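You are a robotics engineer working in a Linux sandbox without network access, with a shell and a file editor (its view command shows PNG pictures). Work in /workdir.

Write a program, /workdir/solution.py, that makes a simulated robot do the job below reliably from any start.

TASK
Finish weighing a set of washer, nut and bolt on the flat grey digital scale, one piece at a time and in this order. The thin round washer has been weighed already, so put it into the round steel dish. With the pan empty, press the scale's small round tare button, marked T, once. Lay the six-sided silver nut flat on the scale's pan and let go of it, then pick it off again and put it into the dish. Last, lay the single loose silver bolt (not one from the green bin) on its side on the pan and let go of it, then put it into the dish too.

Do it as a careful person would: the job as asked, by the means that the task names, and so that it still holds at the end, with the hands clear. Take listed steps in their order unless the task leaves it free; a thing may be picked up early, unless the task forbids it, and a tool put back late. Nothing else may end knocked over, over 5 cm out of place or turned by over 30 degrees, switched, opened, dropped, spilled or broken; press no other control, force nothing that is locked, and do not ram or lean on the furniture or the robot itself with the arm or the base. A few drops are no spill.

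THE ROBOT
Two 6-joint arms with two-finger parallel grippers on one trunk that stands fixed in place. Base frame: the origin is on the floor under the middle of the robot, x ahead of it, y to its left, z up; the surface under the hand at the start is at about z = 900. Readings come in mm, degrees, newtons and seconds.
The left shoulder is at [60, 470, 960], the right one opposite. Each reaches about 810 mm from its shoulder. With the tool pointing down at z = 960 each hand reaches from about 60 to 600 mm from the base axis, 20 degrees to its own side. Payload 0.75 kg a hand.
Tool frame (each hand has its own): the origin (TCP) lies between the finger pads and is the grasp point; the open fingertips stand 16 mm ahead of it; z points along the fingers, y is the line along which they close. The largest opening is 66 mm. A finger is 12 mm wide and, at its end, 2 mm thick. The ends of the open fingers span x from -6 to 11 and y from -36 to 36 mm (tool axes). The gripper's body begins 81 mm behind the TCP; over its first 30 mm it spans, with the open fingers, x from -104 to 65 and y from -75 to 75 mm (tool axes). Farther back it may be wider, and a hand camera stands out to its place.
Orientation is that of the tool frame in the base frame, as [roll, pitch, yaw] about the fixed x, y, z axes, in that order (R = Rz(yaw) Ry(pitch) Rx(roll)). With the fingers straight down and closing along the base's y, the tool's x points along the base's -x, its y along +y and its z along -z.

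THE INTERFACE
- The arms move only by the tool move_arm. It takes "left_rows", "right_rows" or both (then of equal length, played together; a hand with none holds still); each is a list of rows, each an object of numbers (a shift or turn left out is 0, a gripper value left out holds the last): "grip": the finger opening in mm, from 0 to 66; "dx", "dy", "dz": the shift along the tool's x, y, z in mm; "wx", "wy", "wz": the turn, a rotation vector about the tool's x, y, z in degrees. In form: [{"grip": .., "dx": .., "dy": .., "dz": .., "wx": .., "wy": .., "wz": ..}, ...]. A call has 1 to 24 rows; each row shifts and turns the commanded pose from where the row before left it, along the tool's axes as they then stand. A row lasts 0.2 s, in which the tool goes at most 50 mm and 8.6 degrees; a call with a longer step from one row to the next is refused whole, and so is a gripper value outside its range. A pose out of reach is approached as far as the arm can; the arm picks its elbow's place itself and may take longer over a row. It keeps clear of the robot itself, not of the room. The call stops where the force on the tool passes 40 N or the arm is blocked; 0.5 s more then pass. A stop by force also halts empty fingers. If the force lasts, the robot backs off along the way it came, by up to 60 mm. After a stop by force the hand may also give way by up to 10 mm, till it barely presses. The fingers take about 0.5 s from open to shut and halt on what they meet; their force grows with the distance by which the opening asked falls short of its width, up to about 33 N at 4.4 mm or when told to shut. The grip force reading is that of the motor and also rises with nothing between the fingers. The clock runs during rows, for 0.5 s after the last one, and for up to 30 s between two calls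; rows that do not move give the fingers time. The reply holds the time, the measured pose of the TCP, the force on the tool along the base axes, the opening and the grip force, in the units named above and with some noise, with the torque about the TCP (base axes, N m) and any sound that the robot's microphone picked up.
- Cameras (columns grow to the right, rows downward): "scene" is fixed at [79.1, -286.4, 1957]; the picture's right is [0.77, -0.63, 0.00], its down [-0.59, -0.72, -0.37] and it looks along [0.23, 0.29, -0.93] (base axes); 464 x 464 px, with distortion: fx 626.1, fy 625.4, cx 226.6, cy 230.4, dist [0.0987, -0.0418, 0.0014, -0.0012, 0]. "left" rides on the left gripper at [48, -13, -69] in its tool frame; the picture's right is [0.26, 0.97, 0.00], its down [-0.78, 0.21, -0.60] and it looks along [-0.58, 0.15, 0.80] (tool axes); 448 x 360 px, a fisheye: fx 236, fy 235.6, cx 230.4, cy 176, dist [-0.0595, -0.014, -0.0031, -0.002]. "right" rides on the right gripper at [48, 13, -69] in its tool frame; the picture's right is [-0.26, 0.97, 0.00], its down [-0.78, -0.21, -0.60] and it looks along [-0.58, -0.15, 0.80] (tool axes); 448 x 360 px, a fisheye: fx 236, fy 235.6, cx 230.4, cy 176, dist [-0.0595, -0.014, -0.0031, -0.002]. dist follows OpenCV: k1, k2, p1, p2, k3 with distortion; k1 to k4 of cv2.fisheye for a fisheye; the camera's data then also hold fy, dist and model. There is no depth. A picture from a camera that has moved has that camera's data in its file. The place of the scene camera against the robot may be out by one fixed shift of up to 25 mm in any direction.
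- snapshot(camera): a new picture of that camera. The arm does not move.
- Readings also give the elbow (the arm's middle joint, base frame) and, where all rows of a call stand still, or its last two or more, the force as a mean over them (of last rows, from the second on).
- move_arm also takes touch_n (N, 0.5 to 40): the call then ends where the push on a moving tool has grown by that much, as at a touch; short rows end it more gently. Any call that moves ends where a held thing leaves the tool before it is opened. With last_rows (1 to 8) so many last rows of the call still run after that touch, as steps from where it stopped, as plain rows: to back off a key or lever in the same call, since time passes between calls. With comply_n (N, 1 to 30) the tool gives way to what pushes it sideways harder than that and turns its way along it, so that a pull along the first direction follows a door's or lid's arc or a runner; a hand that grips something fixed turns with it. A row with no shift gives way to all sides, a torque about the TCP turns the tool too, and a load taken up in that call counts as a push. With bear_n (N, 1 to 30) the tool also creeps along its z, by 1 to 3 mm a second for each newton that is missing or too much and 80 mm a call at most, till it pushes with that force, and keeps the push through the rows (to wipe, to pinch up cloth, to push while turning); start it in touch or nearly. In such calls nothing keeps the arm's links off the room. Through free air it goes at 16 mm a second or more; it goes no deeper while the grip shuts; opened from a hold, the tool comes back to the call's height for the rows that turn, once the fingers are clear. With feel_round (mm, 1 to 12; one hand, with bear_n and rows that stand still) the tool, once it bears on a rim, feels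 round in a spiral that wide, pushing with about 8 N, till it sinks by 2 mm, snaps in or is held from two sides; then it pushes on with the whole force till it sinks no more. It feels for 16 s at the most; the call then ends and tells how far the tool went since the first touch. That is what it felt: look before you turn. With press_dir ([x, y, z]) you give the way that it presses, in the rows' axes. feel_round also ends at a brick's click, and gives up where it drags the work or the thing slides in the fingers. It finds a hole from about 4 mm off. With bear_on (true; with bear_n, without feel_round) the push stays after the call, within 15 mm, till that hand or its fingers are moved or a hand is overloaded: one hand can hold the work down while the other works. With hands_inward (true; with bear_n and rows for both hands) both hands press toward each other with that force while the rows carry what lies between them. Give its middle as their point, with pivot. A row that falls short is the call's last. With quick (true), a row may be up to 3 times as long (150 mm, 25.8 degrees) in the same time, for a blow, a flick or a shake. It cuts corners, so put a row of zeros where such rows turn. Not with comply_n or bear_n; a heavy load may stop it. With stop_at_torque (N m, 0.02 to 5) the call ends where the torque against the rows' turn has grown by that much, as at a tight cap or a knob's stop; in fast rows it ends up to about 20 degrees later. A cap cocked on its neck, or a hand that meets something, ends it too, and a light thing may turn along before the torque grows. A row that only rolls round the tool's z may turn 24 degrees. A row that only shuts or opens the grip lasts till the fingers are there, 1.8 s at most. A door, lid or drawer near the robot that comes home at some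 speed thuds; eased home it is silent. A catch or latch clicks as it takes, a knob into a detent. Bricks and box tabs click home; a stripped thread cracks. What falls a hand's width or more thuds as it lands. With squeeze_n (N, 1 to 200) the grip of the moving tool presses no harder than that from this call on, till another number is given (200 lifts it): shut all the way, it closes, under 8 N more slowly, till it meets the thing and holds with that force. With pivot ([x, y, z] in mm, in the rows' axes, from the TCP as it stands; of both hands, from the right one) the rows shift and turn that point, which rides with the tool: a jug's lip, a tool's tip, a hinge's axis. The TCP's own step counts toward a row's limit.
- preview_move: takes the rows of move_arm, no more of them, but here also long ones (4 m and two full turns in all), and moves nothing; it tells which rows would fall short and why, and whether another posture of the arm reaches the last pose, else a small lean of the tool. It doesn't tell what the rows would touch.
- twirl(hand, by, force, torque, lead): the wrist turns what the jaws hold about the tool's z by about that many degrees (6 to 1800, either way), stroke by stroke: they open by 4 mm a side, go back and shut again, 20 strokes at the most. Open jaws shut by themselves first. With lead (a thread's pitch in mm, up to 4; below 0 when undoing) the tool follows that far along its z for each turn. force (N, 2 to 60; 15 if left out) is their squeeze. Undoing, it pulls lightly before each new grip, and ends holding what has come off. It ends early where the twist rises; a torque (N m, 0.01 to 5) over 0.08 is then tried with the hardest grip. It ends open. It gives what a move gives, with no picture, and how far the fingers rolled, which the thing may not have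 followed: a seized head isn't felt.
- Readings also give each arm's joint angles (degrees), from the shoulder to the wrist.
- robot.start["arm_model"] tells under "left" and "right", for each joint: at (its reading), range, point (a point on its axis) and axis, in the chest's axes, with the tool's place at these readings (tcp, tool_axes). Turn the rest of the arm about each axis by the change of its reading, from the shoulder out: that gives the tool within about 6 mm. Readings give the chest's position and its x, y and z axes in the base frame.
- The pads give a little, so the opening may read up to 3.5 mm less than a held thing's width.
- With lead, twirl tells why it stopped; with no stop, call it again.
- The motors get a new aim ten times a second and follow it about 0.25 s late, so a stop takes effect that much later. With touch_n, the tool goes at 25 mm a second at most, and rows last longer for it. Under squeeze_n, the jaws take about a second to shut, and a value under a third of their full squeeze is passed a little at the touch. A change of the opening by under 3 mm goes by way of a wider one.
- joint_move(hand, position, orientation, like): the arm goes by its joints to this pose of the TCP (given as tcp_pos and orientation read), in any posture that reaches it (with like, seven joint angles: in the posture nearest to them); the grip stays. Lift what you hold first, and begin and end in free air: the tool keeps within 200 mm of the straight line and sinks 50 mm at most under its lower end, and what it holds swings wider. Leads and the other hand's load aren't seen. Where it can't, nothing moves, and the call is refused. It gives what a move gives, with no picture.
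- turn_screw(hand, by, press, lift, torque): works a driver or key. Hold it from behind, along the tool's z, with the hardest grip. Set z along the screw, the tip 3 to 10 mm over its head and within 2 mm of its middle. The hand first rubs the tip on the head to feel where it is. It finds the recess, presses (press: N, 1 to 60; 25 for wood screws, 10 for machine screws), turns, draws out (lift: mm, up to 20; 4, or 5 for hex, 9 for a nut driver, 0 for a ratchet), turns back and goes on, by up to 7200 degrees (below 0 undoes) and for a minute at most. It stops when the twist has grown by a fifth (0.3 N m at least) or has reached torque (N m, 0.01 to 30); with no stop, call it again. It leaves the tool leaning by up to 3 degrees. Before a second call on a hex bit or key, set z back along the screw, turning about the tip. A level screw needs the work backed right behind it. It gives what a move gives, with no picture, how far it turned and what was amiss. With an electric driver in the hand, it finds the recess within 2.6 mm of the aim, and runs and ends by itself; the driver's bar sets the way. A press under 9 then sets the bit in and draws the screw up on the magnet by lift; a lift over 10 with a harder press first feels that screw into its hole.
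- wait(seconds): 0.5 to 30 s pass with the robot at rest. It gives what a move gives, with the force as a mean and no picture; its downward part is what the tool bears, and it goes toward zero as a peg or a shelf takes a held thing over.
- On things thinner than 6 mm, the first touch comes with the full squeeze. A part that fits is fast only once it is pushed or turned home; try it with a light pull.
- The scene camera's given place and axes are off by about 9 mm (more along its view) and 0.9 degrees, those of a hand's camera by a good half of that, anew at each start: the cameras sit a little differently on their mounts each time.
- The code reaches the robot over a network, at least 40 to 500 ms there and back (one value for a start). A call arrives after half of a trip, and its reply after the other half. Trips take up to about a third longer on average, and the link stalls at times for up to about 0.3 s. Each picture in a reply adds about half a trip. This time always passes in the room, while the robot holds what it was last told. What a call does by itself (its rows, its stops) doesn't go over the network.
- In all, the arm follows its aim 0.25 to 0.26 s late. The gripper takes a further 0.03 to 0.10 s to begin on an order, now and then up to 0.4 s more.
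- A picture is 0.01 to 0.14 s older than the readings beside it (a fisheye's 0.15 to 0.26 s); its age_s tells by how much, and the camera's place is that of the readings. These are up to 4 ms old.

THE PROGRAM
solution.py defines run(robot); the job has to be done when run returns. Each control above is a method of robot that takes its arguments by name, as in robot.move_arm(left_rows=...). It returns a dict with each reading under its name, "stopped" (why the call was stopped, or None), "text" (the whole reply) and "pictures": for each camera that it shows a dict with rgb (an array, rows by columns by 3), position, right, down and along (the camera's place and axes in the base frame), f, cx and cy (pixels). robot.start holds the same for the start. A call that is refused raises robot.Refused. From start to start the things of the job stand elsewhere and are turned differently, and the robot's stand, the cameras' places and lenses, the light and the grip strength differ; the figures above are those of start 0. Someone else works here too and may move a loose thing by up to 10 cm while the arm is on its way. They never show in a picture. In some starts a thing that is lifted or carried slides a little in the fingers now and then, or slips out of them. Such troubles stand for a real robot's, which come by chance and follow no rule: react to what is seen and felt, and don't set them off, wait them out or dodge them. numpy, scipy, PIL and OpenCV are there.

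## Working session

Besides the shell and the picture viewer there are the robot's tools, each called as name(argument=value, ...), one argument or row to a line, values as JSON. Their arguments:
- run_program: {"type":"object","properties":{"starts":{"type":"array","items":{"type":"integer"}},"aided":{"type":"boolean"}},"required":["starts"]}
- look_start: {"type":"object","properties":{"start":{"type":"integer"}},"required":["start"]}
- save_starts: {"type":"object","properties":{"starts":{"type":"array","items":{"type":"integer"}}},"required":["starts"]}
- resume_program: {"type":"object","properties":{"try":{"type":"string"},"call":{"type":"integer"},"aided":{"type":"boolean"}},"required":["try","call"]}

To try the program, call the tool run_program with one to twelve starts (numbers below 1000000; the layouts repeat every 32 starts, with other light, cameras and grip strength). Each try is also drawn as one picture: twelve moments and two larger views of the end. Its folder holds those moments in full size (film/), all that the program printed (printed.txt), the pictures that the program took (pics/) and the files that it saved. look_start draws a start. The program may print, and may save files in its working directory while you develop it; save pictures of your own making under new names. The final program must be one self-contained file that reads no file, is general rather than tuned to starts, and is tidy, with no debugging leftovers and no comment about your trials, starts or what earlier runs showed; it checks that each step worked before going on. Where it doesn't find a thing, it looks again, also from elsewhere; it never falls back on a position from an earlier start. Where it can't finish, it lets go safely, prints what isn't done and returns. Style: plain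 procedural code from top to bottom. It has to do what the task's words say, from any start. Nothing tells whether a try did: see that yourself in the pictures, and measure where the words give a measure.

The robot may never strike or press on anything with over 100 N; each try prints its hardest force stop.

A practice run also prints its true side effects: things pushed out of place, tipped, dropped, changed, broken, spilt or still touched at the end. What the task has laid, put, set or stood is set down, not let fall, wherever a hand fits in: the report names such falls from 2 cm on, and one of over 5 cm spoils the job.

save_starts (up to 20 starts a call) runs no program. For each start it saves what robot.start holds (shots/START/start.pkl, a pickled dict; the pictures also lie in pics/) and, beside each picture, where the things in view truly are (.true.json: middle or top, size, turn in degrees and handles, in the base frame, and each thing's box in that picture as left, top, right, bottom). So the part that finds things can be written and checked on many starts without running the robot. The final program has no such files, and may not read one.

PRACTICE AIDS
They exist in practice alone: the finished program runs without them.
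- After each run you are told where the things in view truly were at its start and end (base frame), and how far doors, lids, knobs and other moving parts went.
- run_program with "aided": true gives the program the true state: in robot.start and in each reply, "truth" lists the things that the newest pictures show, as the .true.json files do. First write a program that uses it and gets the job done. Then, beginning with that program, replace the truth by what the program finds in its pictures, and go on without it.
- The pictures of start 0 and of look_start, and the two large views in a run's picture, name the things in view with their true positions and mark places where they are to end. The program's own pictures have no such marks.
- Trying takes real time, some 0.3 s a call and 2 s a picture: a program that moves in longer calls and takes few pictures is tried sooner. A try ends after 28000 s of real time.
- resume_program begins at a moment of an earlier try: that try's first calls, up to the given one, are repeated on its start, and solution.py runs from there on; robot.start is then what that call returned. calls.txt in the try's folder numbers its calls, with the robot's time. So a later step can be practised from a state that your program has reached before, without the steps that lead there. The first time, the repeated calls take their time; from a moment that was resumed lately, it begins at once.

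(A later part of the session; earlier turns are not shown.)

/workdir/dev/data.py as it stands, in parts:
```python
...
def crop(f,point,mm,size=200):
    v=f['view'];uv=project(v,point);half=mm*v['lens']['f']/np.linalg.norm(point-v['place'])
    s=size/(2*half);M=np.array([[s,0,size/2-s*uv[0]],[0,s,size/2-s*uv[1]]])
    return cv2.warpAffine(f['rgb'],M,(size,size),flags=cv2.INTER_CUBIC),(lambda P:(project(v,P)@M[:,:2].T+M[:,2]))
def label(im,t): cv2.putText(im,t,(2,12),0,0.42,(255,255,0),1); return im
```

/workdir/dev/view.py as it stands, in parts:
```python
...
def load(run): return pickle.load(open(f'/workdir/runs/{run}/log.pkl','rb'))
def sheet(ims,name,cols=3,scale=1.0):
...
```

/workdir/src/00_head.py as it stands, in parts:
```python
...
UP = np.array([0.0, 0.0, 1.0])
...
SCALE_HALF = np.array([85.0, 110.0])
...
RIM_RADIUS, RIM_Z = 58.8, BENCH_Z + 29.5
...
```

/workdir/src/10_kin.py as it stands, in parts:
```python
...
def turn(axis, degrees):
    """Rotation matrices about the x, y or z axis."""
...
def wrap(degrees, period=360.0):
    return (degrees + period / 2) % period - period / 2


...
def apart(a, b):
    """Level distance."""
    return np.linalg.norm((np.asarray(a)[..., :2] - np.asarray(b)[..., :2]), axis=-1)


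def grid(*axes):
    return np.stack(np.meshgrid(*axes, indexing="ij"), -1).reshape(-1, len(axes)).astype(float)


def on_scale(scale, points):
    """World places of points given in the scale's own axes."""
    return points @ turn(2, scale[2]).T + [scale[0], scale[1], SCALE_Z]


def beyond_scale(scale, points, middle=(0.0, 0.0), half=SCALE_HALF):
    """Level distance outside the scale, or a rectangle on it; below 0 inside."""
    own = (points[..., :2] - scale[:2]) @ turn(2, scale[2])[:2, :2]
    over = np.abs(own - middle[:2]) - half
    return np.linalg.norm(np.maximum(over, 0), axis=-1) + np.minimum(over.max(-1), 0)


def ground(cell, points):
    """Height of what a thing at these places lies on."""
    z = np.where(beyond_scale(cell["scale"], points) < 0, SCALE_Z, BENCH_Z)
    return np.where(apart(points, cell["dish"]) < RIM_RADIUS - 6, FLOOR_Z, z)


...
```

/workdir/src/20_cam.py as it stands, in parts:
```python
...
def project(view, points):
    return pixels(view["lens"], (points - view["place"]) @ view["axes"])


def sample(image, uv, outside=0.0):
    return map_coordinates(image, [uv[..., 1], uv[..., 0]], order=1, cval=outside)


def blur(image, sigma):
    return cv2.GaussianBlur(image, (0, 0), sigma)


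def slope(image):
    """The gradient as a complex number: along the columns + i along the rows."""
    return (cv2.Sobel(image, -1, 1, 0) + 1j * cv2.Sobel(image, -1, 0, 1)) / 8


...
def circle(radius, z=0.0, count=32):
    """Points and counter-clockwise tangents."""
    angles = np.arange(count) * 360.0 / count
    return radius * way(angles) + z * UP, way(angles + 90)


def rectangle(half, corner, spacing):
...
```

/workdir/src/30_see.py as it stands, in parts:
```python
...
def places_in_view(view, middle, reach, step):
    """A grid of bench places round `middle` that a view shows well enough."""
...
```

```bash
cd /workdir; cat src/40_plan.py src/50_act.py
```

```text
# ---------------------------------------------------------------- planning

def footprint(name, pose):
    """Middles and radii of the discs that a piece at [x, y, z, yaw] covers."""
    along, radii = np.array(PIECES[name]["discs"], float).T
    return pose[..., None, :3] + along[:, None] * way(pose[..., 3])[..., None, :], radii


def shortfall(gap, margin):
    """A cost that starts where a gap falls below the margin and is steep from touching on."""
    return (np.maximum(1 - gap / margin, 0) ** 2 * 6 + np.clip(-gap * 4, 0, 40)).sum(-1)


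def strain(arm, stances):
    """Cost of coming near the end of the reach or of a joint's range."""
    q = stance_joints(arm, stances)
    over = np.stack([42 - q[:, 2], q[:, 2] - 140, np.abs(q[:, 3]) - 75, 35 - q[:, 4], q[:, 4] - 108,
                     np.abs(q[:, 5]) - 140], -1)
    return ((np.maximum(over, 0) / [12, 6, 14, 10, 6, 12]) ** 4).sum(-1)


def hazard(cell, arm, stances, opening, skip=None):
    """Cost of stances, for strained joints and for the gripper's nearness to things."""
    finger = FINGER_BALLS + [0, opening / 2, 0, 0]
    balls = np.vstack([finger, finger * [1, -1, 1, 1], BODY_BALLS])
    p, R = stance_pose(stances)
    spots, radii = p[:, None] + balls[:, :3] @ np.swapaxes(R, 1, 2), balls[:, 3]
    is_body = np.arange(len(balls)) >= 2 * len(finger)
    margin, z = np.where(is_body, 14.0, 7.0), spots[..., 2]

    def gap_to(beside, top):
        return np.hypot(np.maximum(beside, 0), np.maximum(z - top, 0)) - radii

    cost = strain(arm, stances) + shortfall(np.where(is_body, z - BENCH_Z - radii, 99), margin)
    may_hit = is_body | (stances[:, 2:3] < SCALE_Z - 4)
    cost += shortfall(np.where(may_hit, gap_to(beyond_scale(cell["scale"], spots), SCALE_Z + 2), 99), margin)
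    wall = complex(RIM_RADIUS - FLOOR_RADIUS, RIM_Z - FLOOR_Z)
    from_foot = apart(spots, cell["dish"]) - FLOOR_RADIUS + 1j * (z - FLOOR_Z)
    cost += shortfall(np.abs(from_foot - np.clip((from_foot / wall).real, 0, 1) * wall) - radii - 1, margin)
    for name, pose in cell["pieces"].items():
        if name != skip:
            middles, sizes = footprint(name, pose)
            beside = (apart(spots[..., None, :], middles) - sizes).min(-1)
            cost += 0.3 * shortfall(gap_to(beside, pose[2] + PIECES[name]["height"]), margin / 2)
    return cost + clutter_cost(cell, spots, radii)


def grasps(name, pose):
    """Stances that straddle a piece."""
    period = PIECES[name]["period"] or 15
    turns = grid(pose[3] + np.arange(0, 360, period), LEANS)
    return np.c_[np.tile(pose[:3], (len(turns), 1)), turns]


def berths(cell, name, goal):
    """Places [x, y, z, yaw] for a piece on the pan or in the dish, and their costs."""
    headings = np.arange(-135, 136, 15)
    if goal == "pan":
        poses = grid(np.arange(-54, 55, 18), np.arange(-48, 49, 16), [0], headings)
        cost = (apart(poses, 0 * UP) / 32) ** 2
        poses[:, :3] = on_scale(cell["scale"], poses[:, :3] + PAN_AT)
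        middles, radii = footprint(name, poses)
        fits = (beyond_scale(cell["scale"], middles, PAN_AT, PAN_HALF) + radii).max(1) < -9
    else:
        poses = grid(np.arange(-24, 25, 6), np.arange(-24, 25, 6), [FLOOR_Z], headings)
        cost = (name != "bolt") * (1 - apart(poses, 0 * UP) / 24)
        poses[:, :2] += cell["dish"][:2]
        middles, radii = footprint(name, poses)
        fits = (apart(middles, cell["dish"]) + radii).max(1) < FLOOR_RADIUS - 4
    for other, pose in cell["pieces"].items():
        if other != name and apart(pose, poses[0]) < 150:
            others, sizes = footprint(other, pose)
            gap = (apart(middles[:, :, None], others) - radii[:, None] - sizes).min((1, 2))
            cost = cost + 0.3 * shortfall(gap[:, None], 5.0) + (name == "nut") * np.clip(gap, 0, 30) / 15
    return poses[fits], cost[fits]


def awkward(arm, stances):
    """A mild preference for upright fingers that point away from the shoulder."""
    return (wrap(stances[:, 3] - outward(arm, stances)) / 60) ** 2 + (stances[:, 4] / 30) ** 2


def plan_landing(cell, arm, name, goal, leans):
    """For each lean, the best stance in which to set a piece down, and its cost."""
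    poses, base_cost = berths(cell, name, goal)
    found, costs = [], []
    for lean in leans:
        stances = np.c_[poses, np.full(len(poses), lean)]
        cost = base_cost + awkward(arm, stances)
        best = np.argsort(cost + strain(arm, stances))[:400]
        stances = stances[best]
        cost = (cost[best] + hazard(cell, arm, stances, PIECES[name]["straddle"][1] + 3, name)
                + strain(arm, raised(stances, 40)))
        found.append(stances[cost.argmin()])
        costs.append(cost.min())
    return np.array(found), np.array(costs)


def plan_transfer(cell, name, goal):
    """Choose the arm, the grasp and the opening that suit both the piece's place and its goal."""
    stances = grasps(name, cell["pieces"][name])
    options = []
    for arm in cell["arms"]:
        landing = plan_landing(cell, arm, name, goal, LEANS)[1]
        cost = (landing + ((stances[:, 4:] - LEANS) / PIECES[name]["tilt"]) ** 2).min(1)
        cost += awkward(arm, stances) + hazard(cell, arm, backed(stances, HIGH), 66.0, name) + 2.0 * arm["parked"]
        for failed in cell["failed"]:
            cost += 4.0 * (np.abs(wrap(stances[:, 3:] - failed[3:])).sum(1) + apart(stances, failed) < 25)
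        for extra, opening in zip((0.0, 2.0), PIECES[name]["straddle"]):
            total = cost + extra + hazard(cell, arm, stances, opening, name)
            options.append((total.min(), arm, stances[total.argmin()], opening))
    return min(options, key=lambda option: option[0])[1:]


def plan_press(cell, spot):
    """Choose the arm and the stance in which to press a spot with shut fingers."""
    stances = grasps("washer", np.r_[spot, 0.0])
    options = []
    for arm in cell["arms"]:
        cost = (awkward(arm, stances) + hazard(cell, arm, stances, 0.0) + 2.0 * arm["parked"]
                + hazard(cell, arm, backed(stances, HIGH), 66.0) + (stances[:, 4] / 25) ** 2)
        options.append((cost.min(), arm, stances[cost.argmin()]))
    return min(options, key=lambda option: option[0])[1:]


def plan_route(cell, arm, a, b, opening):
    """Stops from stance a to stance b: straight, or by way of a point off that line."""
    middle = between(arm, a, b, [0.5])[0]
    detours = [np.zeros(5)] + [np.r_[reach * way(heading)[:2], 0, 0, 0]
                               for reach in (50, 110) for heading in range(0, 360, 45)]
    best = np.inf, None
    for detour in detours:
        via = middle + detour
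        via[3] += outward(arm, via) - outward(arm, middle)
        path = np.vstack([between(arm, *leg, np.linspace(0, 1, 12)) for leg in ((a, via), (via, b))])
        cost = hazard(cell, arm, path, opening, arm["holds"]).mean() + (apart(a, via) + apart(via, b)) / 100
        if arm["holds"] and min(apart(a, cell["dish"]), apart(b, cell["dish"])) > RIM_RADIUS:
            cost += 3.0 * (apart(path, cell["dish"]).min() < RIM_RADIUS + 15)
        if cost < best[0] - 0.1:
            best = cost, [via, b] if detour.any() else [b]
    return best[1]


# ---------------------------------------------------------------- moving about

def travel(cell, arm, goal, grip=None):
    """Rise, cross over and come down. A held piece is carried low, so that a slip does no harm."""
    height = CARRY_Z if arm["holds"] else CRUISE_Z
    start, end = stance_now(arm), np.array(goal, float)
    if apart(start, end) < 60 and min(start[2], end[2]) > CARRY_Z - 4:
        return glide(cell, arm, goal, pace=20.0, grip=grip)
    start[2], end[2] = max(start[2], height), max(end[2], height)
    stops = plan_route(cell, arm, start, end, grip or arm["opening"])
    return glide(cell, arm, start, *stops, goal, pace=22.0 if arm["holds"] else 40.0, grip=grip)


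def park(cell, arm):
    """Take a hand out to its own side, clear of the work and of the scene camera's view."""
    if not arm["parked"]:
        heading = 18.0 * np.sign(arm["shoulder"][1])
        start = stance_now(arm)
        start[2] = max(start[2], CRUISE_Z + 25)
        goal = np.r_[(arm["shoulder"] + 300 * way(heading))[:2], BENCH_Z + 160, heading, 8.0]
        stops = plan_route(cell, arm, start, goal, 66.0) if "clutter" in cell else [goal]
        glide(cell, arm, start, *stops, pace=45.0, grip=66.0)
        arm["parked"] = True


def vantage(cell, arm, spot, height, swing=0.0):
    """A free stance from which the hand camera sees a spot, turned by about `swing` from the arm's line."""
    turns = grid(outward(arm, spot) + swing + np.arange(-40, 41, 10), LEANS, np.arange(0, 101, 20))
    stances = np.c_[np.tile(spot[:3] + height * UP, (len(turns), 1)), turns[:, :2]]
    stances[:, :3] -= way(turns[:, 0]) * (turns[:, 2] + height * np.tan(np.radians(turns[:, 1])))[:, None]
    cost = (hazard(cell, arm, stances, 66.0) + (wrap(turns[:, 0] - outward(arm, spot) - swing) / 20) ** 2
            + ((turns[:, 1] - 20) / 20) ** 2 + ((turns[:, 2] - 40) / 40) ** 2)
    return stances[cost.argmin()]


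def calibrate(cell, arm):
    """Look at the scale from several sides to learn where this hand and its camera really are."""
    shots = []
    for swing, height in ((0, 110), (35, 95), (-35, 95), (0, 75), (15, 140), (-15, 140)):
        travel(cell, arm, vantage(cell, arm, on_scale(cell["scale"], 0 * UP), height, swing), grip=66.0)
        shots.append((hand_view(cell, arm), arm["q"]))
        if len(shots) < 3:
            continue
        views = [view for view, _ in shots]
        if not (calibrate_mount(arm, views) or any(calibrate_mount(arm, [view]) for view in views)):
            continue
        for first, q in shots:
            arm["sightings"], arm["error"] = [], np.zeros(9)
            learn_arm(arm, q, first_sighting(cell, dict(first, **hand_camera(arm, q))))
            for slack, reaches in (([8, 2, 0, 0], (12, 8, 4, 2)), ([3, 1, 0, 0], (4, 2))):
                arm["sightings"] = arm["sightings"][-1:]
                for view, q in shots:
                    edges = fit_scale(dict(view, **hand_camera(arm, q)), cell["scale"], slack, reaches)[2]
                    if len(edges["uv"]) >= 80:
                        learn_arm(arm, q, edges)
            if len(arm["sightings"]) >= 4:
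                return
    arm["sightings"], arm["error"] = [], np.zeros(9)
    raise Trouble("the %s hand camera could not be calibrated" % arm["hand"])


def call_on(cell, arm):
    """Make this arm the working one."""
    for other in cell["arms"]:
        if other is not arm:
            park(cell, other)
    if not arm["sightings"]:
        calibrate(cell, arm)
```

```bash
cd /workdir; cat src/60_job.py; cat dev/stub.py dev/wrap.py dev/build.sh dev/load.py dev/view.py dev/data.py
```

```text
# ---------------------------------------------------------------- the steps of the job

def holding(arm, name):
    low, high = PIECES[name]["held"]
    return low < arm["opening"] < high


def aligned(grasp, name, pose):
    """The grasp, shifted and turned onto a piece's new pose."""
    period = PIECES[name]["period"]
    return np.r_[pose[:3], grasp[3] + (wrap(pose[3] - grasp[3], period) if period else 0.0), grasp[4]]


def home_in(cell, arm, name, grasp, opening):
    """Come down over a piece by sight. Gives the grasp, or None if a new plan is needed."""
    for height in (HIGH, LOW, LOW, LOW):
        pose = find_piece(cell, look(cell, arm), name, grasp, 130.0 if height == HIGH else 40.0)
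        if pose is None:
            glide(cell, arm, backed(grasp, HIGH), pace=15.0)
            search_piece(cell, arm, name)
            return None
        cell["pieces"][name] = pose
        before, grasp = grasp, aligned(grasp, name, pose)
        shift, twist = np.linalg.norm(grasp[:3] - before[:3]), abs(grasp[3] - before[3])
        if shift > 15 or twist > 15:
            return None
        if height == LOW and shift < 3 and twist < 8:
            return grasp
        glide(cell, arm, backed(grasp, LOW), pace=15.0, grip=opening)
        settle(cell, arm, backed(grasp, LOW), within=3.0)
    return grasp


def pick_up(cell, name, goal):
    """Grasp a piece and lift it. Gives the arm and its lean, or None if the piece isn't held."""
    arm, grasp, opening = plan_transfer(cell, name, goal)
    call_on(cell, arm)
    travel(cell, arm, backed(grasp, HIGH), grip=66.0)
    grasp = home_in(cell, arm, name, grasp, opening)
    if grasp is None:
        return None
    glide(cell, arm, raised(grasp, 6), grasp, pace=7.0, press=2.5)
    set_grip(cell, arm, 0.0)
    if holding(arm, name):
        arm["holds"] = name
        glide(cell, arm, raised(grasp, CARRY_Z - grasp[2]), pace=14.0)
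    if holding(arm, name):
        return arm, grasp[4]
    cell["failed"].append(grasp)
    let_go(cell, arm, opening)
    return None


def let_go(cell, arm, opening):
    """Open the fingers a little and draw them up and back."""
    set_grip(cell, arm, opening)
    arm["holds"] = None
    here = stance_now(arm)
    here[2] = ground(cell, here)
    clear = backed(here, max(HIGH, CARRY_Z - here[2]))
    glide(cell, arm, raised(here, max(CARRY_Z - 4, stance_now(arm)[2]) - here[2]), clear, pace=18.0)


def set_down(cell, arm, name, goal, lean):
    """Carry the held piece to its goal and lay it there. Tells whether it was held all the way."""
    for attempt in range(6):
        stances, costs = plan_landing(cell, arm, name, goal, LEANS)
        landing = stances[np.argmin(costs + ((LEANS - lean) / PIECES[name]["tilt"]) ** 2)]
        dip = np.sum(PIECES[name]["discs"][0]) * abs(np.sin(np.radians(landing[4] - lean)))
        over = raised(landing, CARRY_Z + dip - landing[2])
        travel(cell, arm, over)
        if not holding(arm, name):
            break
        view = look(cell, arm)
        if goal == "dish":
            before = cell["dish"]
            locate_dish(cell, arm, view)
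            if apart(before, cell["dish"]) > 12 or apart(stance_now(arm), over) > 12:
                continue
            landing[:2] += (cell["dish"] - before)[:2]
        landing[2] += dip
        glide(cell, arm, raised(landing, 9), pace=10.0)
        if not holding(arm, name):
            break
        if goal == "dish":
            glide(cell, arm, raised(landing, 2.5), pace=5.0)
        else:
            glide(cell, arm, landing, pace=5.0, press=0.5)
        break
    else:
        raise Trouble("the dish doesn't stay in view")
    arrived = holding(arm, name)
    cell["pieces"][name] = np.r_[stance_now(arm)[:2], ground(cell, stance_now(arm)), landing[3]]
    let_go(cell, arm, PIECES[name]["straddle"][1] + 3)
    return arrived


def lies_at(cell, name, goal):
    middles, radii = footprint(name, cell["pieces"][name])
    if goal == "dish":
        return apart(middles, cell["dish"]).max() < RIM_RADIUS - 6
    return (beyond_scale(cell["scale"], middles, PAN_AT, PAN_HALF) + radii).max() < 0


def move_piece(cell, name, goal):
    """Bring a piece onto the pan or into the dish, and see that it lies there."""
    for _ in range(14):
        held = pick_up(cell, name, goal)
        if held is not None:
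            arm, lean = held
            arrived = set_down(cell, arm, name, goal, lean)
            if goal == "pan":
                cell["robot"].wait(seconds=1.5)
            pose = find_piece(cell, look(cell, arm), name, cell["pieces"][name], 30.0 if arrived else 130.0)
            if pose is not None:
                cell["pieces"][name] = pose
            elif not (arrived and goal == "dish"):
                search_piece(cell, arm, name)
            if lies_at(cell, name, goal):
                return
    raise Trouble("the %s could not be brought to the %s" % (name, goal))


def press_tare(cell):
    """Press the tare button until it has clicked once."""
    for force in (6.0, 9.0, 12.0):
        arm, stance = plan_press(cell, on_scale(cell["scale"], BUTTON_AT))
        call_on(cell, arm)
        travel(cell, arm, backed(stance, HIGH), grip=66.0)
        look(cell, arm)
        glide(cell, arm, raised(stance, LOW), pace=15.0, grip=0.0)
        look(cell, arm)
        settle(cell, arm, raised(stance, LOW), within=2.5)
        cell["clicks"] = 0
        glide(cell, arm, stance, pace=7.0, press=force)
        glide(cell, arm, raised(stance, 25), backed(stance, HIGH), pace=25.0)
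        if cell["clicks"]:
            return
    raise Trouble("the tare button didn't click")


def run(robot):
    cell = dict(robot=robot, arms=[make_arm(robot.start, hand) for hand in HANDS], pieces={}, failed=[], clicks=0)
    steps = [("washer", "dish"), ("tare", "button"), ("nut", "pan"), ("nut", "dish"), ("bolt", "pan"), ("bolt", "dish")]
    try:
        survey(cell)
        while steps:
            if steps[0][0] == "tare":
                press_tare(cell)
            else:
                move_piece(cell, *steps[0])
            steps.pop(0)
    except (Trouble, robot.Refused) as trouble:
        print("Stopped: %s. Not done: %s." % (trouble, ", ".join("%s to %s" % step for step in steps)))
    for arm in cell["arms"]:
        park(cell, arm)

def find_piece(cell, view, name, near, reach):
    pose = true_of(name); t = STATE['truth'][name]
    note('find', name, 'd', apart(pose, near), 'z', t['foot_top_z'], 'tilt', t.get('tilt')) if apart(pose, near) > 3 or t.get('tilt') else 0
    pose[2] = ground(cell, pose)
    return pose if apart(pose, near) < reach else None
def search_piece(cell, arm, name):
    note('search', name); cell['robot'].snapshot(camera='scene'); cell['pieces'][name] = true_of(name)
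def locate_dish(cell, arm, view):
    d = true_of('steel parts dish')[:3]
    if apart(d, cell['dish']) > 2: note('dish moved', d - cell['dish'])
    cell['dish'] = d
def survey(cell):
    STATE['cell'] = cell
    for arm in cell['arms']: park(cell, arm)
    p = cell['robot'].snapshot(camera='scene')['pictures']['scene']; v = make_view(p, *camera_pose(p))
    S = true_of('digital scale'); cell['scale'] = np.r_[S[:2], wrap(S[3] - 180)]
    s, seen = seek_scale(v, [450, 0], [150, 350], np.arange(0, 360, 4)); v, seen, e = fit_scale(v, seen, [8, .4, 30, 10], (5, 3, 2))
    R = turn(2, cell['scale'][2] - seen[2]); v.update(place=R @ (v['place'] - on_scale(seen, 0 * UP)) + on_scale(cell['scale'], 0 * UP), axes=R @ v['axes'])
    cell['dish'] = true_of('steel parts dish')[:3]; cell['pieces'] = {n: true_of(n) for n in PIECES}
    map_clutter(cell, v)


# ======== development harness (not part of the final program)
import pickle as _pickle, traceback as _tb
LOG = []
STATE = dict(truth={}, cell=None, tag='')
def note(*a):
    print('%6.1f' % STATE.get('time', 0), *[np.round(x, 1).tolist() if isinstance(x, (np.ndarray, float)) else x for x in a])
class Spy:
    def __init__(self, robot):
        self.r = robot; self.start = robot.start; self.Refused = robot.Refused; self.n = 0
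        self.keep('start', robot.start, {})
    def keep(self, name, r, k):
        for t in r.get('truth') or []: STATE['truth'][t['name']] = t
        STATE['time'] = r.get('time', STATE.get('time', 0))
        d = {a: b for a, b in r.items() if a != 'text' or name != 'snapshot'}
        d['pictures'] = {c: dict(p) for c, p in (r.get('pictures') or {}).items()}
        cell = STATE['cell']; st = None
        if cell and d['pictures']:
            st = dict(scale=cell.get('scale'), dish=cell.get('dish'), pieces={a: b.copy() for a, b in cell.get('pieces', {}).items()},
                      arms={a['hand']: {x: y for x, y in a.items() if x != 'sightings'} for a in cell['arms']})
        LOG.append((name, d, dict(n=self.n, tag=STATE['tag'], state=st, args=k)))
        if r.get('stopped'): note('STOPPED', r['stopped'])
        for w in ('sound', 'sounds', 'heard'):
            if r.get(w): note('SOUND', r[w])
    def __getattr__(self, name):
        f = getattr(self.r, name)
        def g(**k):
            r = f(**k); self.n += 1; self.keep(name, r, k); return r
        return g
def true_of(name):
    t = STATE['truth'][name]
    return np.r_[t['centre'][:2], t['foot_top_z'][0], t['yaw']].astype(float)
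def _trace(name, show=None):
    f = globals()[name]
    def g(*a, **k):
        old = STATE['tag']; label = ' '.join([name] + [x for x in a if isinstance(x, str)]); STATE['tag'] = label
        if a and isinstance(a[0], dict) and 'arms' in a[0]: STATE['cell'] = a[0]
        try: r = f(*a, **k)
        finally: STATE['tag'] = old
        if show: show(label, a, r)
        return r
    globals()[name] = g
def _glide(label, a, r): pass
_g0 = glide
def glide(cell, arm, *stops, **k):
    r = _g0(cell, arm, *stops, **k); off = stance_now(arm) - stops[-1]; off[3] = wrap(off[3])
    LOG[-1][2].update(off=off, goal=stops[-1], held=arm['holds'], press=k.get('press', 0), hand=arm['hand']); return r
_trace('plan_transfer', lambda l, a, r: note(l, r[0]['hand'], r[1], r[2]))
_trace('plan_press', lambda l, a, r: note(l, r[0]['hand'], r[1]))
_trace('calibrate', lambda l, a, r: note(l, a[1]['hand'], a[1]['error'], len(a[1]['sightings'])))
_trace('pick_up', lambda l, a, r: r is None and note(l, 'FAILED'))
_trace('set_down', lambda l, a, r: r or note(l, 'LOST'))
_trace('move_piece', lambda l, a, r: note(l, 'done'))
for _n in ('home_in', 'press_tare', 'survey', 'search_piece', 'locate_dish'): _trace(_n)
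_run = run
def run(robot):
    try:
        spy = Spy(robot); _run(spy); STATE['tag'] = 'end'; spy.snapshot(camera='scene')
    except Exception: _tb.print_exc(); print(_tb.format_exc())
    finally: _pickle.dump(LOG, open('log.pkl', 'wb'))
#!/bin/bash
# build.sh [extra files...]: solution.py = core + extras
cd /workdir; cat src/*.py "$@" > solution.py; python3 -m py_compile solution.py && wc -l solution.py
import glob,pickle,json,os,sys,time
_src=''.join(open(f).read() for f in sorted(glob.glob('/workdir/src/*.py')))
exec(compile(_src,'core','exec'))
from view import sheet,load
np.set_printoptions(suppress=True,linewidth=200,precision=2)
def shots():
    for i in sorted(int(os.path.basename(p)) for p in glob.glob('/workdir/shots/*')):
        r=pickle.load(open(f'/workdir/shots/{i}/start.pkl','rb'));th={}
        for c in['scene','left','right']:
            for t in json.load(open(f'/workdir/shots/{i}/pics/000_{c}.true.json'))['things']: th.setdefault(t['name'],t)
        yield i,r,th
import pickle,sys,cv2,numpy as np
def load(run): return pickle.load(open(f'/workdir/runs/{run}/log.pkl','rb'))
def sheet(ims,name,cols=3,scale=1.0):
    ims=[cv2.resize(np.ascontiguousarray(i),None,fx=scale,fy=scale,interpolation=cv2.INTER_CUBIC) for i in ims]
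    H=max(i.shape[0] for i in ims);W=max(i.shape[1] for i in ims)
    rows=(len(ims)+cols-1)//cols; out=np.zeros((rows*H,cols*W,3),np.uint8)
    for k,i in enumerate(ims):
        if i.ndim==2: i=np.dstack([i]*3)
        out[k//cols*H:k//cols*H+i.shape[0],k%cols*W:k%cols*W+i.shape[1]]=i
    cv2.imwrite(f'/workdir/tmp/{name}.png',out[...,::-1])
from load import *
def tpose(t): return np.r_[t['centre'][:2],t['foot_top_z'][0],t['yaw']].astype(float)
def frames(pattern='0[0-9][0-9]_*',first=9):
    """yield dict(run,n,tag,cam,rgb,view,cell,truth,arm) for each logged snapshot"""
    for run in sorted(glob.glob('/workdir/runs/'+pattern)):
        run=os.path.basename(run)
        if int(run[:3])<first or not os.path.exists(f'/workdir/runs/{run}/log.pkl'): continue
        L=load(run); th={}
        for j,(name,r,k) in enumerate(L):
            for t in r.get('truth') or []: th[t['name']]=t
            if name!='snapshot' or 'nut' not in th or 'bolt' not in th: continue
            (cam,p),=r['pictures'].items(); st=k['state']
            S=tpose(th['digital scale']) if 'digital scale' in th else None
            cell=dict(scale=np.r_[S[:2],wrap(S[3]-180)],dish=tpose(th['steel parts dish'])[:3],pieces={n:tpose(th[n]) for n in PIECES})
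            if cam=='scene':
                v=make_view(p,*camera_pose(p)); arm=None
                s,seen=seek_scale(v,cell['scale'],60,np.arange(-4,5,4)); v,seen,e=fit_scale(v,seen,[8,.4,30,10],(5,3,2))
                R=turn(2,cell['scale'][2]-seen[2]); v.update(place=R@(v['place']-on_scale(seen,0*UP))+on_scale(cell['scale'],0*UP),axes=R@v['axes'])
            else:
                arm=dict(st['arms'][cam])
                if not arm['error'].any(): continue
                if k['tag'].startswith('calibrate'): continue
                v=make_view(p,**hand_camera(arm,arm['q'])); mask_fingers(arm,v)
            yield dict(run=run,n=k['n'],tag=k['tag'],cam=cam,rgb=p['rgb'],view=v,cell=cell,truth=dict(th),arm=arm)
def crop(f,point,mm,size=200):
    v=f['view'];uv=project(v,point);half=mm*v['lens']['f']/np.linalg.norm(point-v['place'])
    s=size/(2*half);M=np.array([[s,0,size/2-s*uv[0]],[0,s,size/2-s*uv[1]]])
    return cv2.warpAffine(f['rgb'],M,(size,size),flags=cv2.INTER_CUBIC),(lambda P:(project(v,P)@M[:,:2].T+M[:,2]))
def label(im,t): cv2.putText(im,t,(2,12),0,0.42,(255,255,0),1); return im
```

```bash
cd /workdir; cat dev/t13.py dev/t12.py dev/t10.py; ls shots | sort -n | tr '\n' ' '; ls -la tmp/*.pkl; ls runs
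```

```text
import os; os.environ['OMP_NUM_THREADS']=os.environ['OPENBLAS_NUM_THREADS']='1'
from data import *
import multiprocessing as mp
cv2.setNumThreads(1)
if not os.path.exists('/workdir/tmp/S.pkl'):
    F=[f for f in frames() if f['cam']=='scene' and f['tag']=='survey']
    for i,r,th in shots():
        if i>=80 or any(n not in th for n in PIECES): continue
        p=r['pictures']['scene'];v=make_view(p,*camera_pose(p));S=tpose(th['digital scale'])
        cell=dict(scale=np.r_[S[:2],wrap(S[3]-180)],dish=tpose(th['steel parts dish'])[:3],pieces={n:tpose(th[n]) for n in PIECES})
        s,seen=seek_scale(v,cell['scale'],60,np.arange(-4,5,4)); v,seen,e=fit_scale(v,seen,[8,.4,30,10],(5,3,2))
        R=turn(2,cell['scale'][2]-seen[2]); v.update(place=R@(v['place']-on_scale(seen,0*UP))+on_scale(cell['scale'],0*UP),axes=R@v['axes'])
        vis=[t['name'] for t in json.load(open(f'/workdir/shots/{i}/pics/000_scene.true.json'))['things'] if 'box' in t]
        F.append(dict(run='shot_____%d'%i,n=0,rgb=p['rgb'],view=v,cell=cell,truth=th,vis=vis))
    pickle.dump(F,open('/workdir/tmp/S.pkl','wb'))
F=pickle.load(open('/workdir/tmp/S.pkl','rb'))
NAMES=sys.argv[1].split(',')
def work(i):
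    f=F[i];out=[];cell=dict(f['cell'],pieces={})
    for n in NAMES:
        true=f['cell']['pieces'][n] if n!='dish' else cell['dish']
        step=dict(washer=2.5,nut=2.5,bolt=3.5,dish=4)[n]
        t0=time.time();pl=places_in_view(f['view'],cell['scale'],420,step);pl=pl[(pl[:,0]<cell['scale'][0]+85)&(pl[:,0]>230)]
        if n!='dish':
            pl[:,2]=ground(cell,pl);pl=pl[unclaimed(cell,n,pl)&(apart(pl,cell['dish'])>66)&((pl[:,2]==SCALE_Z)==(n=='washer'))]
        hits=seek(f['view'],n,pl,step)
        good=[h for h in hits if apart(h[1],true)<9];bad=[h for h in hits if apart(h[1],true)>(12 if n!='bolt' else 30)]
        out.append((n,'T',good[0][0] if good else 0,i,good[0][1] if good else np.r_[true[:3],0],time.time()-t0,bad[0][0] if bad else 0,apart(good[0][1],true) if good else 0))
        if bad: out.append((n,'F',bad[0][0],i,bad[0][1],time.time()-t0))
    return out
with mp.Pool(2) as P: R=sum(P.map(work,range(len(F)),1),[])
ims=[]
for n in NAMES:
    T=sorted([r for r in R if r[:2]==(n,'T')],key=lambda r:r[2]);Fa=sorted([r for r in R if r[:2]==(n,'F')],key=lambda r:-r[2])
    print(n,'time %.2f'%np.mean([r[5] for r in T]),len(T),'beaten',sum(r[6]>r[2] for r in T),'err %.1f'%max(r[7] for r in T),'true',np.array([x[2] for x in T[:14]]),'false',np.array([x[2] for x in Fa[:8]]))
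    for r in T[:8]+Fa[:4]:
        _,lab,s,i,p=r[:5];f=F[i];im,pr=crop(f,p[:3]+4*UP,dict(washer=25,nut=25,bolt=45,dish=90)[n],130)
        ims.append(label(im,'%s%.2f %s'%(lab,s,f['run'][9:])))
sheet(ims,'a',12)
import os; os.environ['OMP_NUM_THREADS']=os.environ['OPENBLAS_NUM_THREADS']='1'
from data import *
import multiprocessing as mp
cv2.setNumThreads(1)
F=pickle.load(open('/workdir/tmp/F.pkl','rb'))[::int(sys.argv[1])]
NAMES=sys.argv[2].split(',')
def work(i):
    f=F[i];out=[]
    for n in NAMES:
        if f['tag'].startswith('set') and (n!='dish' or 'dish' not in f['tag']): continue
        if n not in f['tag'] and i%3: continue
        cell=f['cell'];true=cell['pieces'][n] if n!='dish' else cell['dish']
        cell['pieces']['bolt']=tpose(f['truth']['bolt'])+[0,0,0,180]
        step=dict(washer=2.5,nut=2.5,bolt=3.5,dish=4)[n]
        t0=time.time();pl=places_in_view(f['view'],stance_now(f['arm']),130,step)
        if n!='dish': pl[:,2]=ground(cell,pl);pl=pl[unclaimed(cell,n,pl)]
        if not len(pl): continue
        hits=seek(f['view'],n,pl,step)
        good=[h for h in hits if apart(h[1],true)<5];bad=[h for h in hits if apart(h[1],true)>(12 if n!='bolt' else 30)]
        if (n in f['tag']) and apart(pl,true).min()<4: out.append((n,'T',good[0][0] if good else 0,i,good[0][1] if good else np.r_[true[:3],0],time.time()-t0))
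        if bad: out.append((n,'F',bad[0][0],i,bad[0][1],time.time()-t0))
    return out
with mp.Pool(2) as P: R=sum(P.map(work,range(len(F)),1),[])
ims=[]
for n in NAMES:
    T=sorted([r for r in R if r[:2]==(n,'T')],key=lambda r:r[2]);Fa=sorted([r for r in R if r[:2]==(n,'F')],key=lambda r:-r[2])
    print(n,'time %.2f'%np.mean([r[5] for r in T]),len(T),'true',np.array([x[2] for x in T[:12]]),'false',np.array([x[2] for x in Fa[:8]]))
    for _,lab,s,i,p,_ in T[:5]+Fa[:5]:
        f=F[i];im,pr=crop(f,p[:3]+4*UP,dict(washer=25,nut=25,bolt=45,dish=90)[n],150)
        for u in pr(p[:3]+SHAPES[n]['edges'][:,:3]@turn(2,p[3]).T): cv2.circle(im,tuple(np.round(u).astype(int)),0,(255,0,0),-1)
        ims.append(label(im,'%s%.2f %s %d'%(lab,s,f['run'][9:],f['n'])))
sheet(ims,'a',10)
from data import *
F=[f for f in frames() if f['cam']!='scene']
pickle.dump(F,open('/workdir/tmp/F.pkl','wb'))
def local(f,n,shape,field,z=True):
    pose=f['cell']['pieces'][n].copy() if n!='dish' else np.r_[f['cell']['dish'],0]
    if n!='dish': pose[2]=ground(f['cell'],pose)
    if n=='bolt': pose[3]+=180
    if n=='nut': pose[3]+=NUT0
    p0=pose.copy()
    nud=grid([0,-1,1],[0,-1,1],[0],[0,-2.5,2.5] if shape['period'] else [0])
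    for s in(1.5,1,1,.6,.6,.3,.3):
        t=pose+nud*s;m=match(f['view'],field,shape,t);pose=t[m.argmax()]
    return m.max(),pose-p0
NUT0=0
if __name__=='__main__':
  for n in ['washer','nut','bolt','dish']:
    fs=[f for f in F if (n in f['tag'] and f['tag'].startswith('home')) or (n=='dish' and 'dish' in f['tag'] and f['tag'][:3] in('set','mov'))]
    R=[local(f,n,SHAPES[n],edge_field(f['view'],.5)) for f in fs]
    s=np.array([r[0] for r in R]);d=np.array([r[1] for r in R])
    print(n,len(fs),'score',np.sort(s)[::max(1,len(s)//8)],'dxy',np.sort(np.hypot(d[:,0],d[:,1]))[::max(1,len(s)//8)],'dyaw',np.sort(d[:,3])[::max(1,len(s)//8)])
0 1 2 3 4 5 6 7 8 9 10 11 12 13 14 15 32 33 34 35 36 37 38 39 40 41 42 43 44 45 46 47 64 65 66 67 68 69 70 71 72 73 74 75 76 77 78 79 96 101 104 106 108 109 110 111 -rw-r--r-- 1 agent agent 279231440 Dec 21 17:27 tmp/F.pkl
-rw-r--r-- 1 agent agent 237456130 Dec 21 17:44 tmp/S.pkl
-rw-r--r-- 1 agent agent      5715 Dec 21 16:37 tmp/mounts.pkl
-rw-r--r-- 1 agent agent   1310896 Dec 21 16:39 tmp/poses.pkl
002_start2
003_start2
004_start0
004_start4
004_start5
004_start6
005_start6
008_start3
009_start1
009_start12
009_start8
009_start9
010_start32
010_start34
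010_start36
010_start37
010_start38
010_start39
```

```bash
cd /workdir/dev; cat > t14.py <<'EOF'
from data import *
F=pickle.load(open('/workdir/tmp/S.pkl','rb'))
print(len(F), F[0].keys())
sheet([f['rgb'] for f in F[0:48:12]],'a',cols=2,scale=1.5)
EOF
python3 t14.py
```

```text
58 dict_keys(['run', 'n', 'tag', 'cam', 'rgb', 'view', 'cell', 'truth', 'arm'])
```

View /workdir/tmp/a.png

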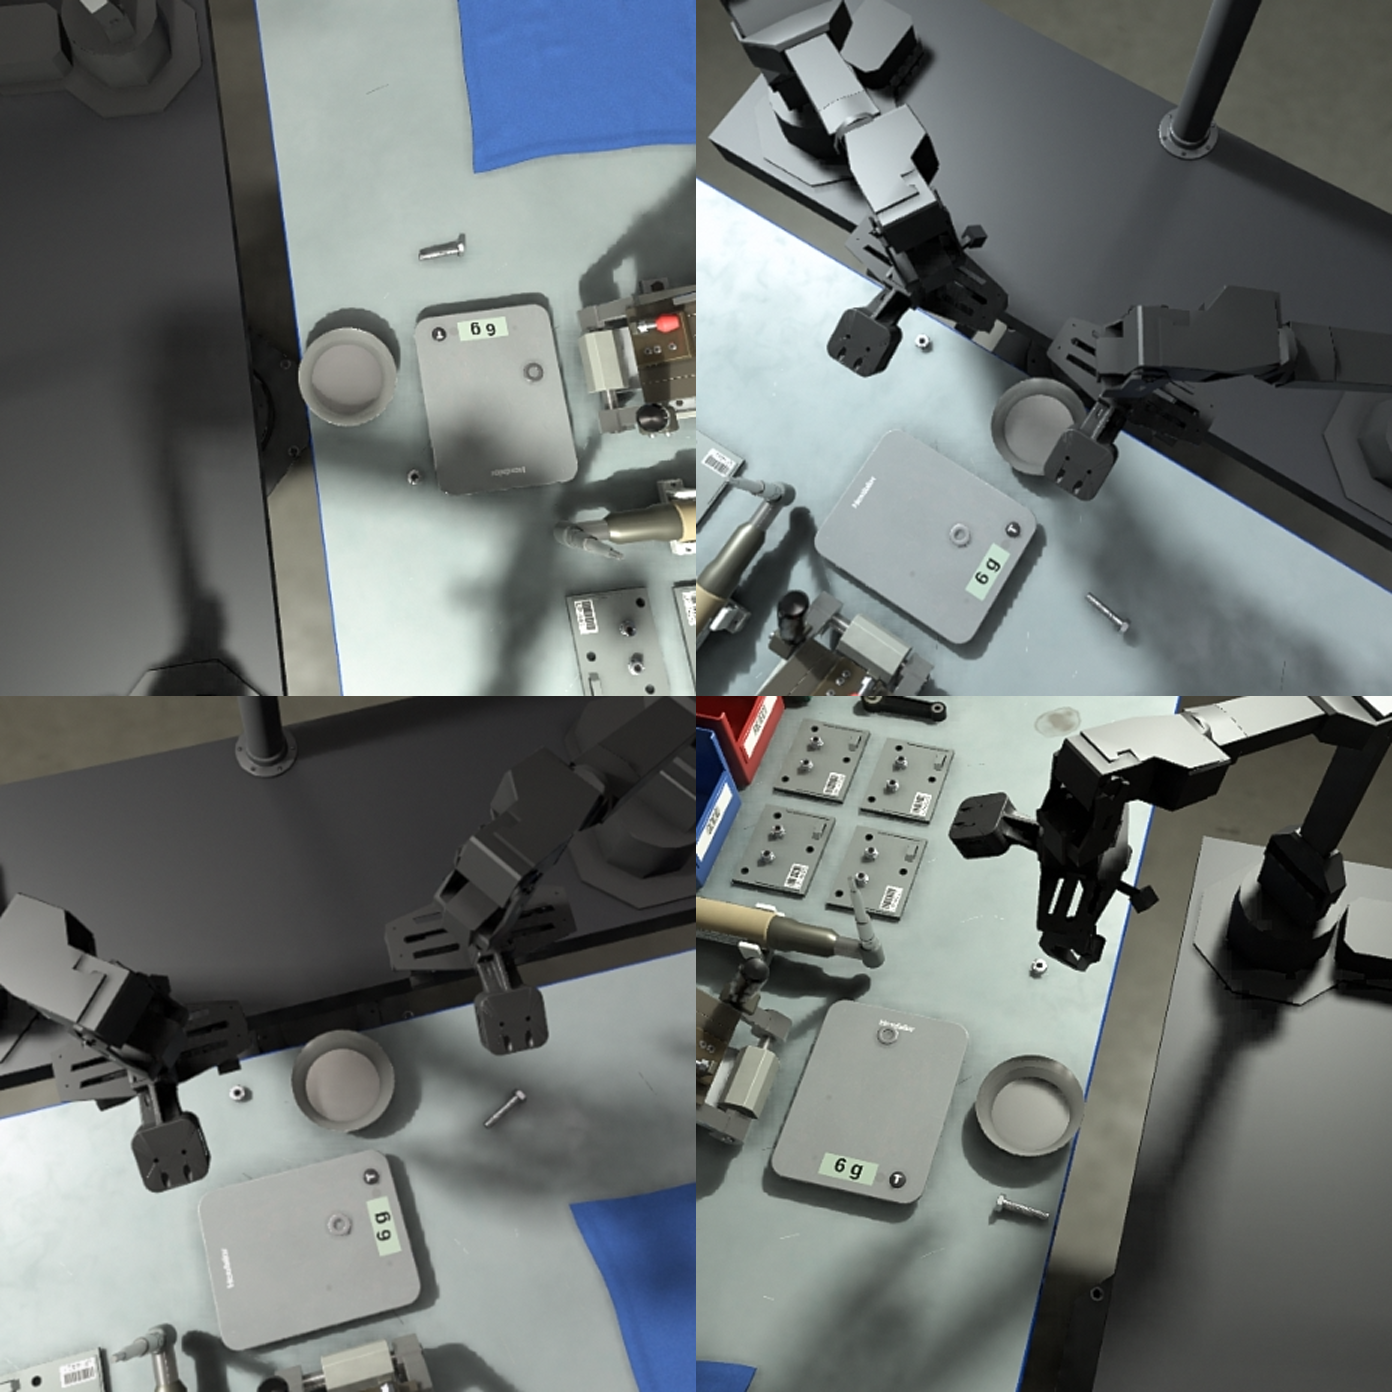

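```bash
cd /workdir/dev; cat > t15.py <<'EOF'
from data import *
F=pickle.load(open('/workdir/tmp/S.pkl','rb'))
def busy(view):
    k=cv2.getStructuringElement(cv2.MORPH_ELLIPSE,(9,9))
    return cv2.morphologyEx(view['light'],cv2.MORPH_CLOSE,k)-cv2.morphologyEx(view['light'],cv2.MORPH_OPEN,k)
ims=[]
for f in F[0:48:12]:
    ims.append(np.clip(busy(f['view'])*400,0,255).astype(np.uint8))
sheet(ims,'a',cols=2,scale=1.2)
EOF
python3 t15.py
```

```text
(no output)
```

View /workdir/tmp/a.png

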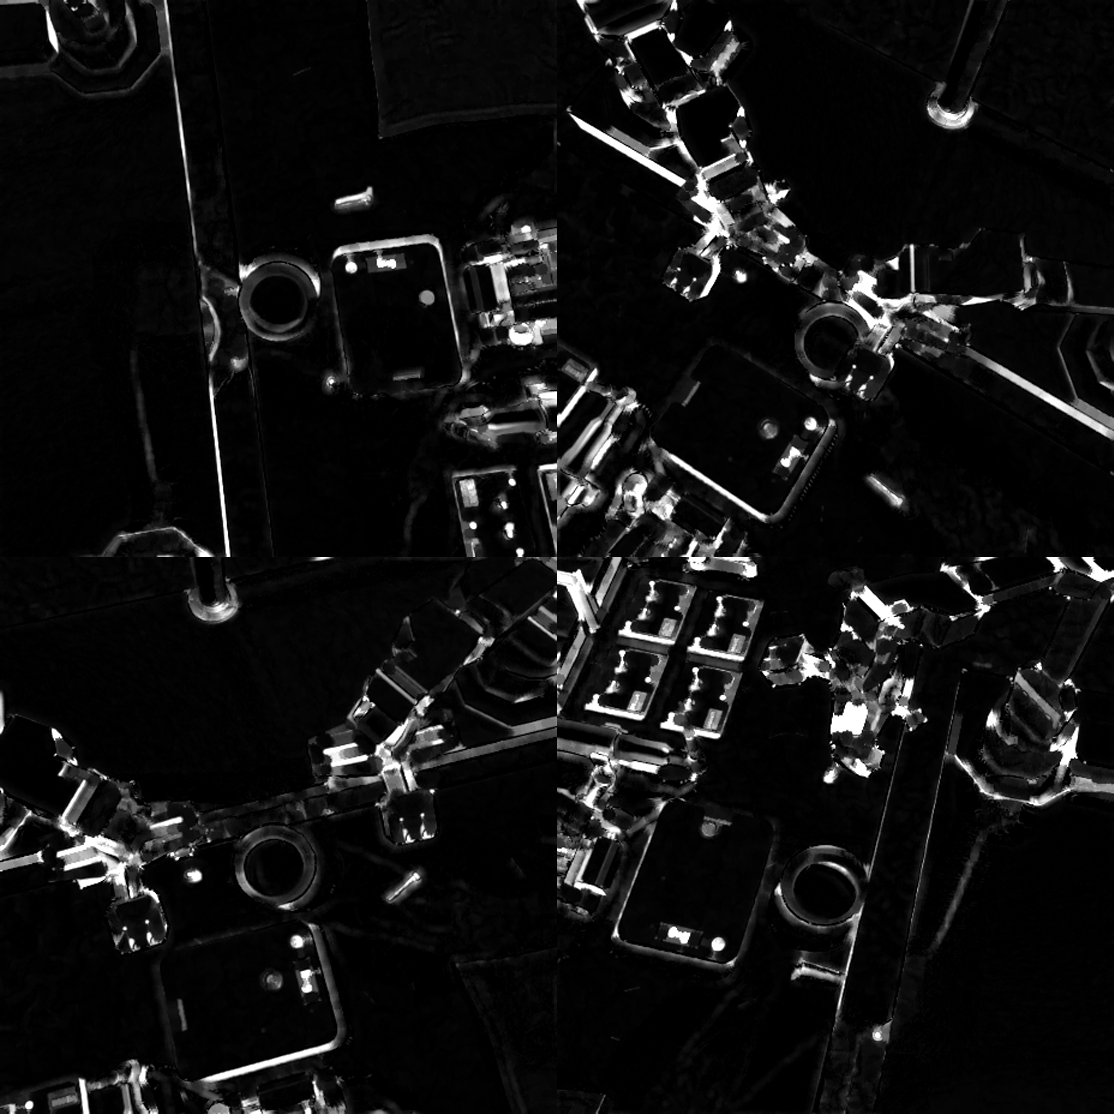

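```bash
cd /workdir/dev; cat > t15.py <<'EOF'
import os; os.environ['OMP_NUM_THREADS']=os.environ['OPENBLAS_NUM_THREADS']='1'
from data import *
F=pickle.load(open('/workdir/tmp/S.pkl','rb'))
def specks(cell, view, name, places):
    disc = cv2.getStructuringElement(cv2.MORPH_ELLIPSE, (9, 9))
    light = view["light"]
    busy = cv2.morphologyEx(light, cv2.MORPH_CLOSE, disc) - cv2.morphologyEx(light, cv2.MORPH_OPEN, disc)
    busy = busy / (busy + 0.3)
    bench = np.median(sample(light, project(view, on_scale(cell["scale"], rectangle(SCALE_HALF + 30, 30, 10)[0]))))
    rough = blur(busy + np.clip(bench - 0.6 - light, 0, 0.5) * 2 + np.minimum(np.abs(slope(light)) * 3, 0.5), 1.0)
    places = places[sample(busy, project(view, places + 6 * UP)) > 0.35]
    turns = np.arange(0, 180 if name == 'bolt' else 1, 10.0)
    poses = np.c_[np.repeat(places, len(turns), axis=0), np.tile(turns, len(places))]
    R = np.swapaxes(turn(2, poses[:, 3]), 1, 2)
    body = grid(np.arange(-24, 25, 6), [-2, 2], [7]) if name == 'bolt' else np.vstack([circle(4, 6, 8)[0], circle(1.5, 6, 4)[0]])
    border = rectangle((46, 20), 12, 9)[0] + 5 * UP if name == 'bolt' else circle(22, 4, 16)[0]
    inside = sample(busy, project(view, poses[:, None, :3] + body @ R))
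    ring = poses[:, None, :3] + border @ R
    known = (np.abs(beyond_scale(cell['scale'], ring) - 5) < 13) | (np.abs(apart(ring, cell['dish']) - RIM_RADIUS) < 18)
    outside = np.where(known, 0.15, sample(rough, project(view, ring), 0.5))
    score = inside.mean(1) - 0.7 * inside.std(1) - outside.mean(1) - 0.5 * outside.std(1)
    if name == 'nut':
        hole = sample(light, project(view, poses[:, None, :3] + circle(6.5, 8, 12)[0])).mean(1) - sample(light, project(view, poses[:, :3] + 8 * UP))
        score += 0.3 * np.clip(hole, -0.5, 0.7)
    out = []
    while len(out) < 5 and len(score) and score.max() > -9:
        k = score.argmax(); out.append((score[k], poses[k].copy())); score[apart(poses, poses[k]) < 35] = -9
    return out
R=[]
for i,f in enumerate(F):
    cell=dict(f['cell'],pieces={})
    for n in ['nut','bolt']:
        true=f['cell']['pieces'][n]
        t0=time.time();pl=places_in_view(f['view'],cell['scale'],450,2.0)
        pl[:,2]=ground(cell,pl);pl=pl[(beyond_scale(cell['scale'],pl)>6)&(apart(pl,cell['dish'])>66)]
        hits=specks(cell,f['view'],n,pl)
        good=[h for h in hits if apart(h[1],true)<12];bad=[h for h in hits if apart(h[1],true)>=12]
        R.append((n,'T',good[0][0] if good else -1,i,good[0][1] if good else np.r_[true[:3],0],time.time()-t0,bad[0][0] if bad else -1,apart(good[0][1],true) if good else 0,abs(wrap(good[0][1][3]-true[3],180)) if good else 0))
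        if bad: R.append((n,'F',bad[0][0],i,bad[0][1],time.time()-t0))
ims=[]
for n in ['nut','bolt']:
    T=sorted([r for r in R if r[:2]==(n,'T')],key=lambda r:r[2]);Fa=sorted([r for r in R if r[:2]==(n,'F')],key=lambda r:-r[2])
    print(n,'time %.2f'%np.mean([r[5] for r in T]),len(T),'beaten',sum(r[6]>r[2] for r in T),'err %.1f %.1f'%(max(r[7] for r in T),max(r[8] for r in T)),'true',np.array([x[2] for x in T[:20]]),'false',np.array([x[2] for x in Fa[:12]]))
    for r in T[:12]+Fa[:12]:
        _,lab,s,i,p=r[:5];f=F[i];im,pr=crop(f,p[:3]+4*UP,55,120)
        ims.append(label(im,'%s%.2f %s'%(lab,s,f['run'][9:])))
sheet(ims,'a',12)
EOF
python3 t15.py
```

```text
nut time 0.25 58 beaten 16 err 11.7 85.0 true [-1.   -1.   -1.   -1.   -1.   -1.   -1.   -1.   -1.   -1.   -1.   -1.    0.53  0.6   0.63  0.65  0.65  0.66  0.67  0.67] false [0.81 0.77 0.77 0.75 0.74 0.74 0.73 0.72 0.71 0.71 0.71 0.71]
bolt time 3.87 58 beaten 34 err 10.0 19.0 true [-1.   -1.   -1.   -1.   -1.   -1.   -1.   -1.   -1.   -1.   -1.   -1.   -1.   -1.   -1.   -1.    0.17  0.26  0.31  0.32] false [0.69 0.66 0.65 0.62 0.62 0.61 0.61 0.61 0.58 0.56 0.54 0.53]
```

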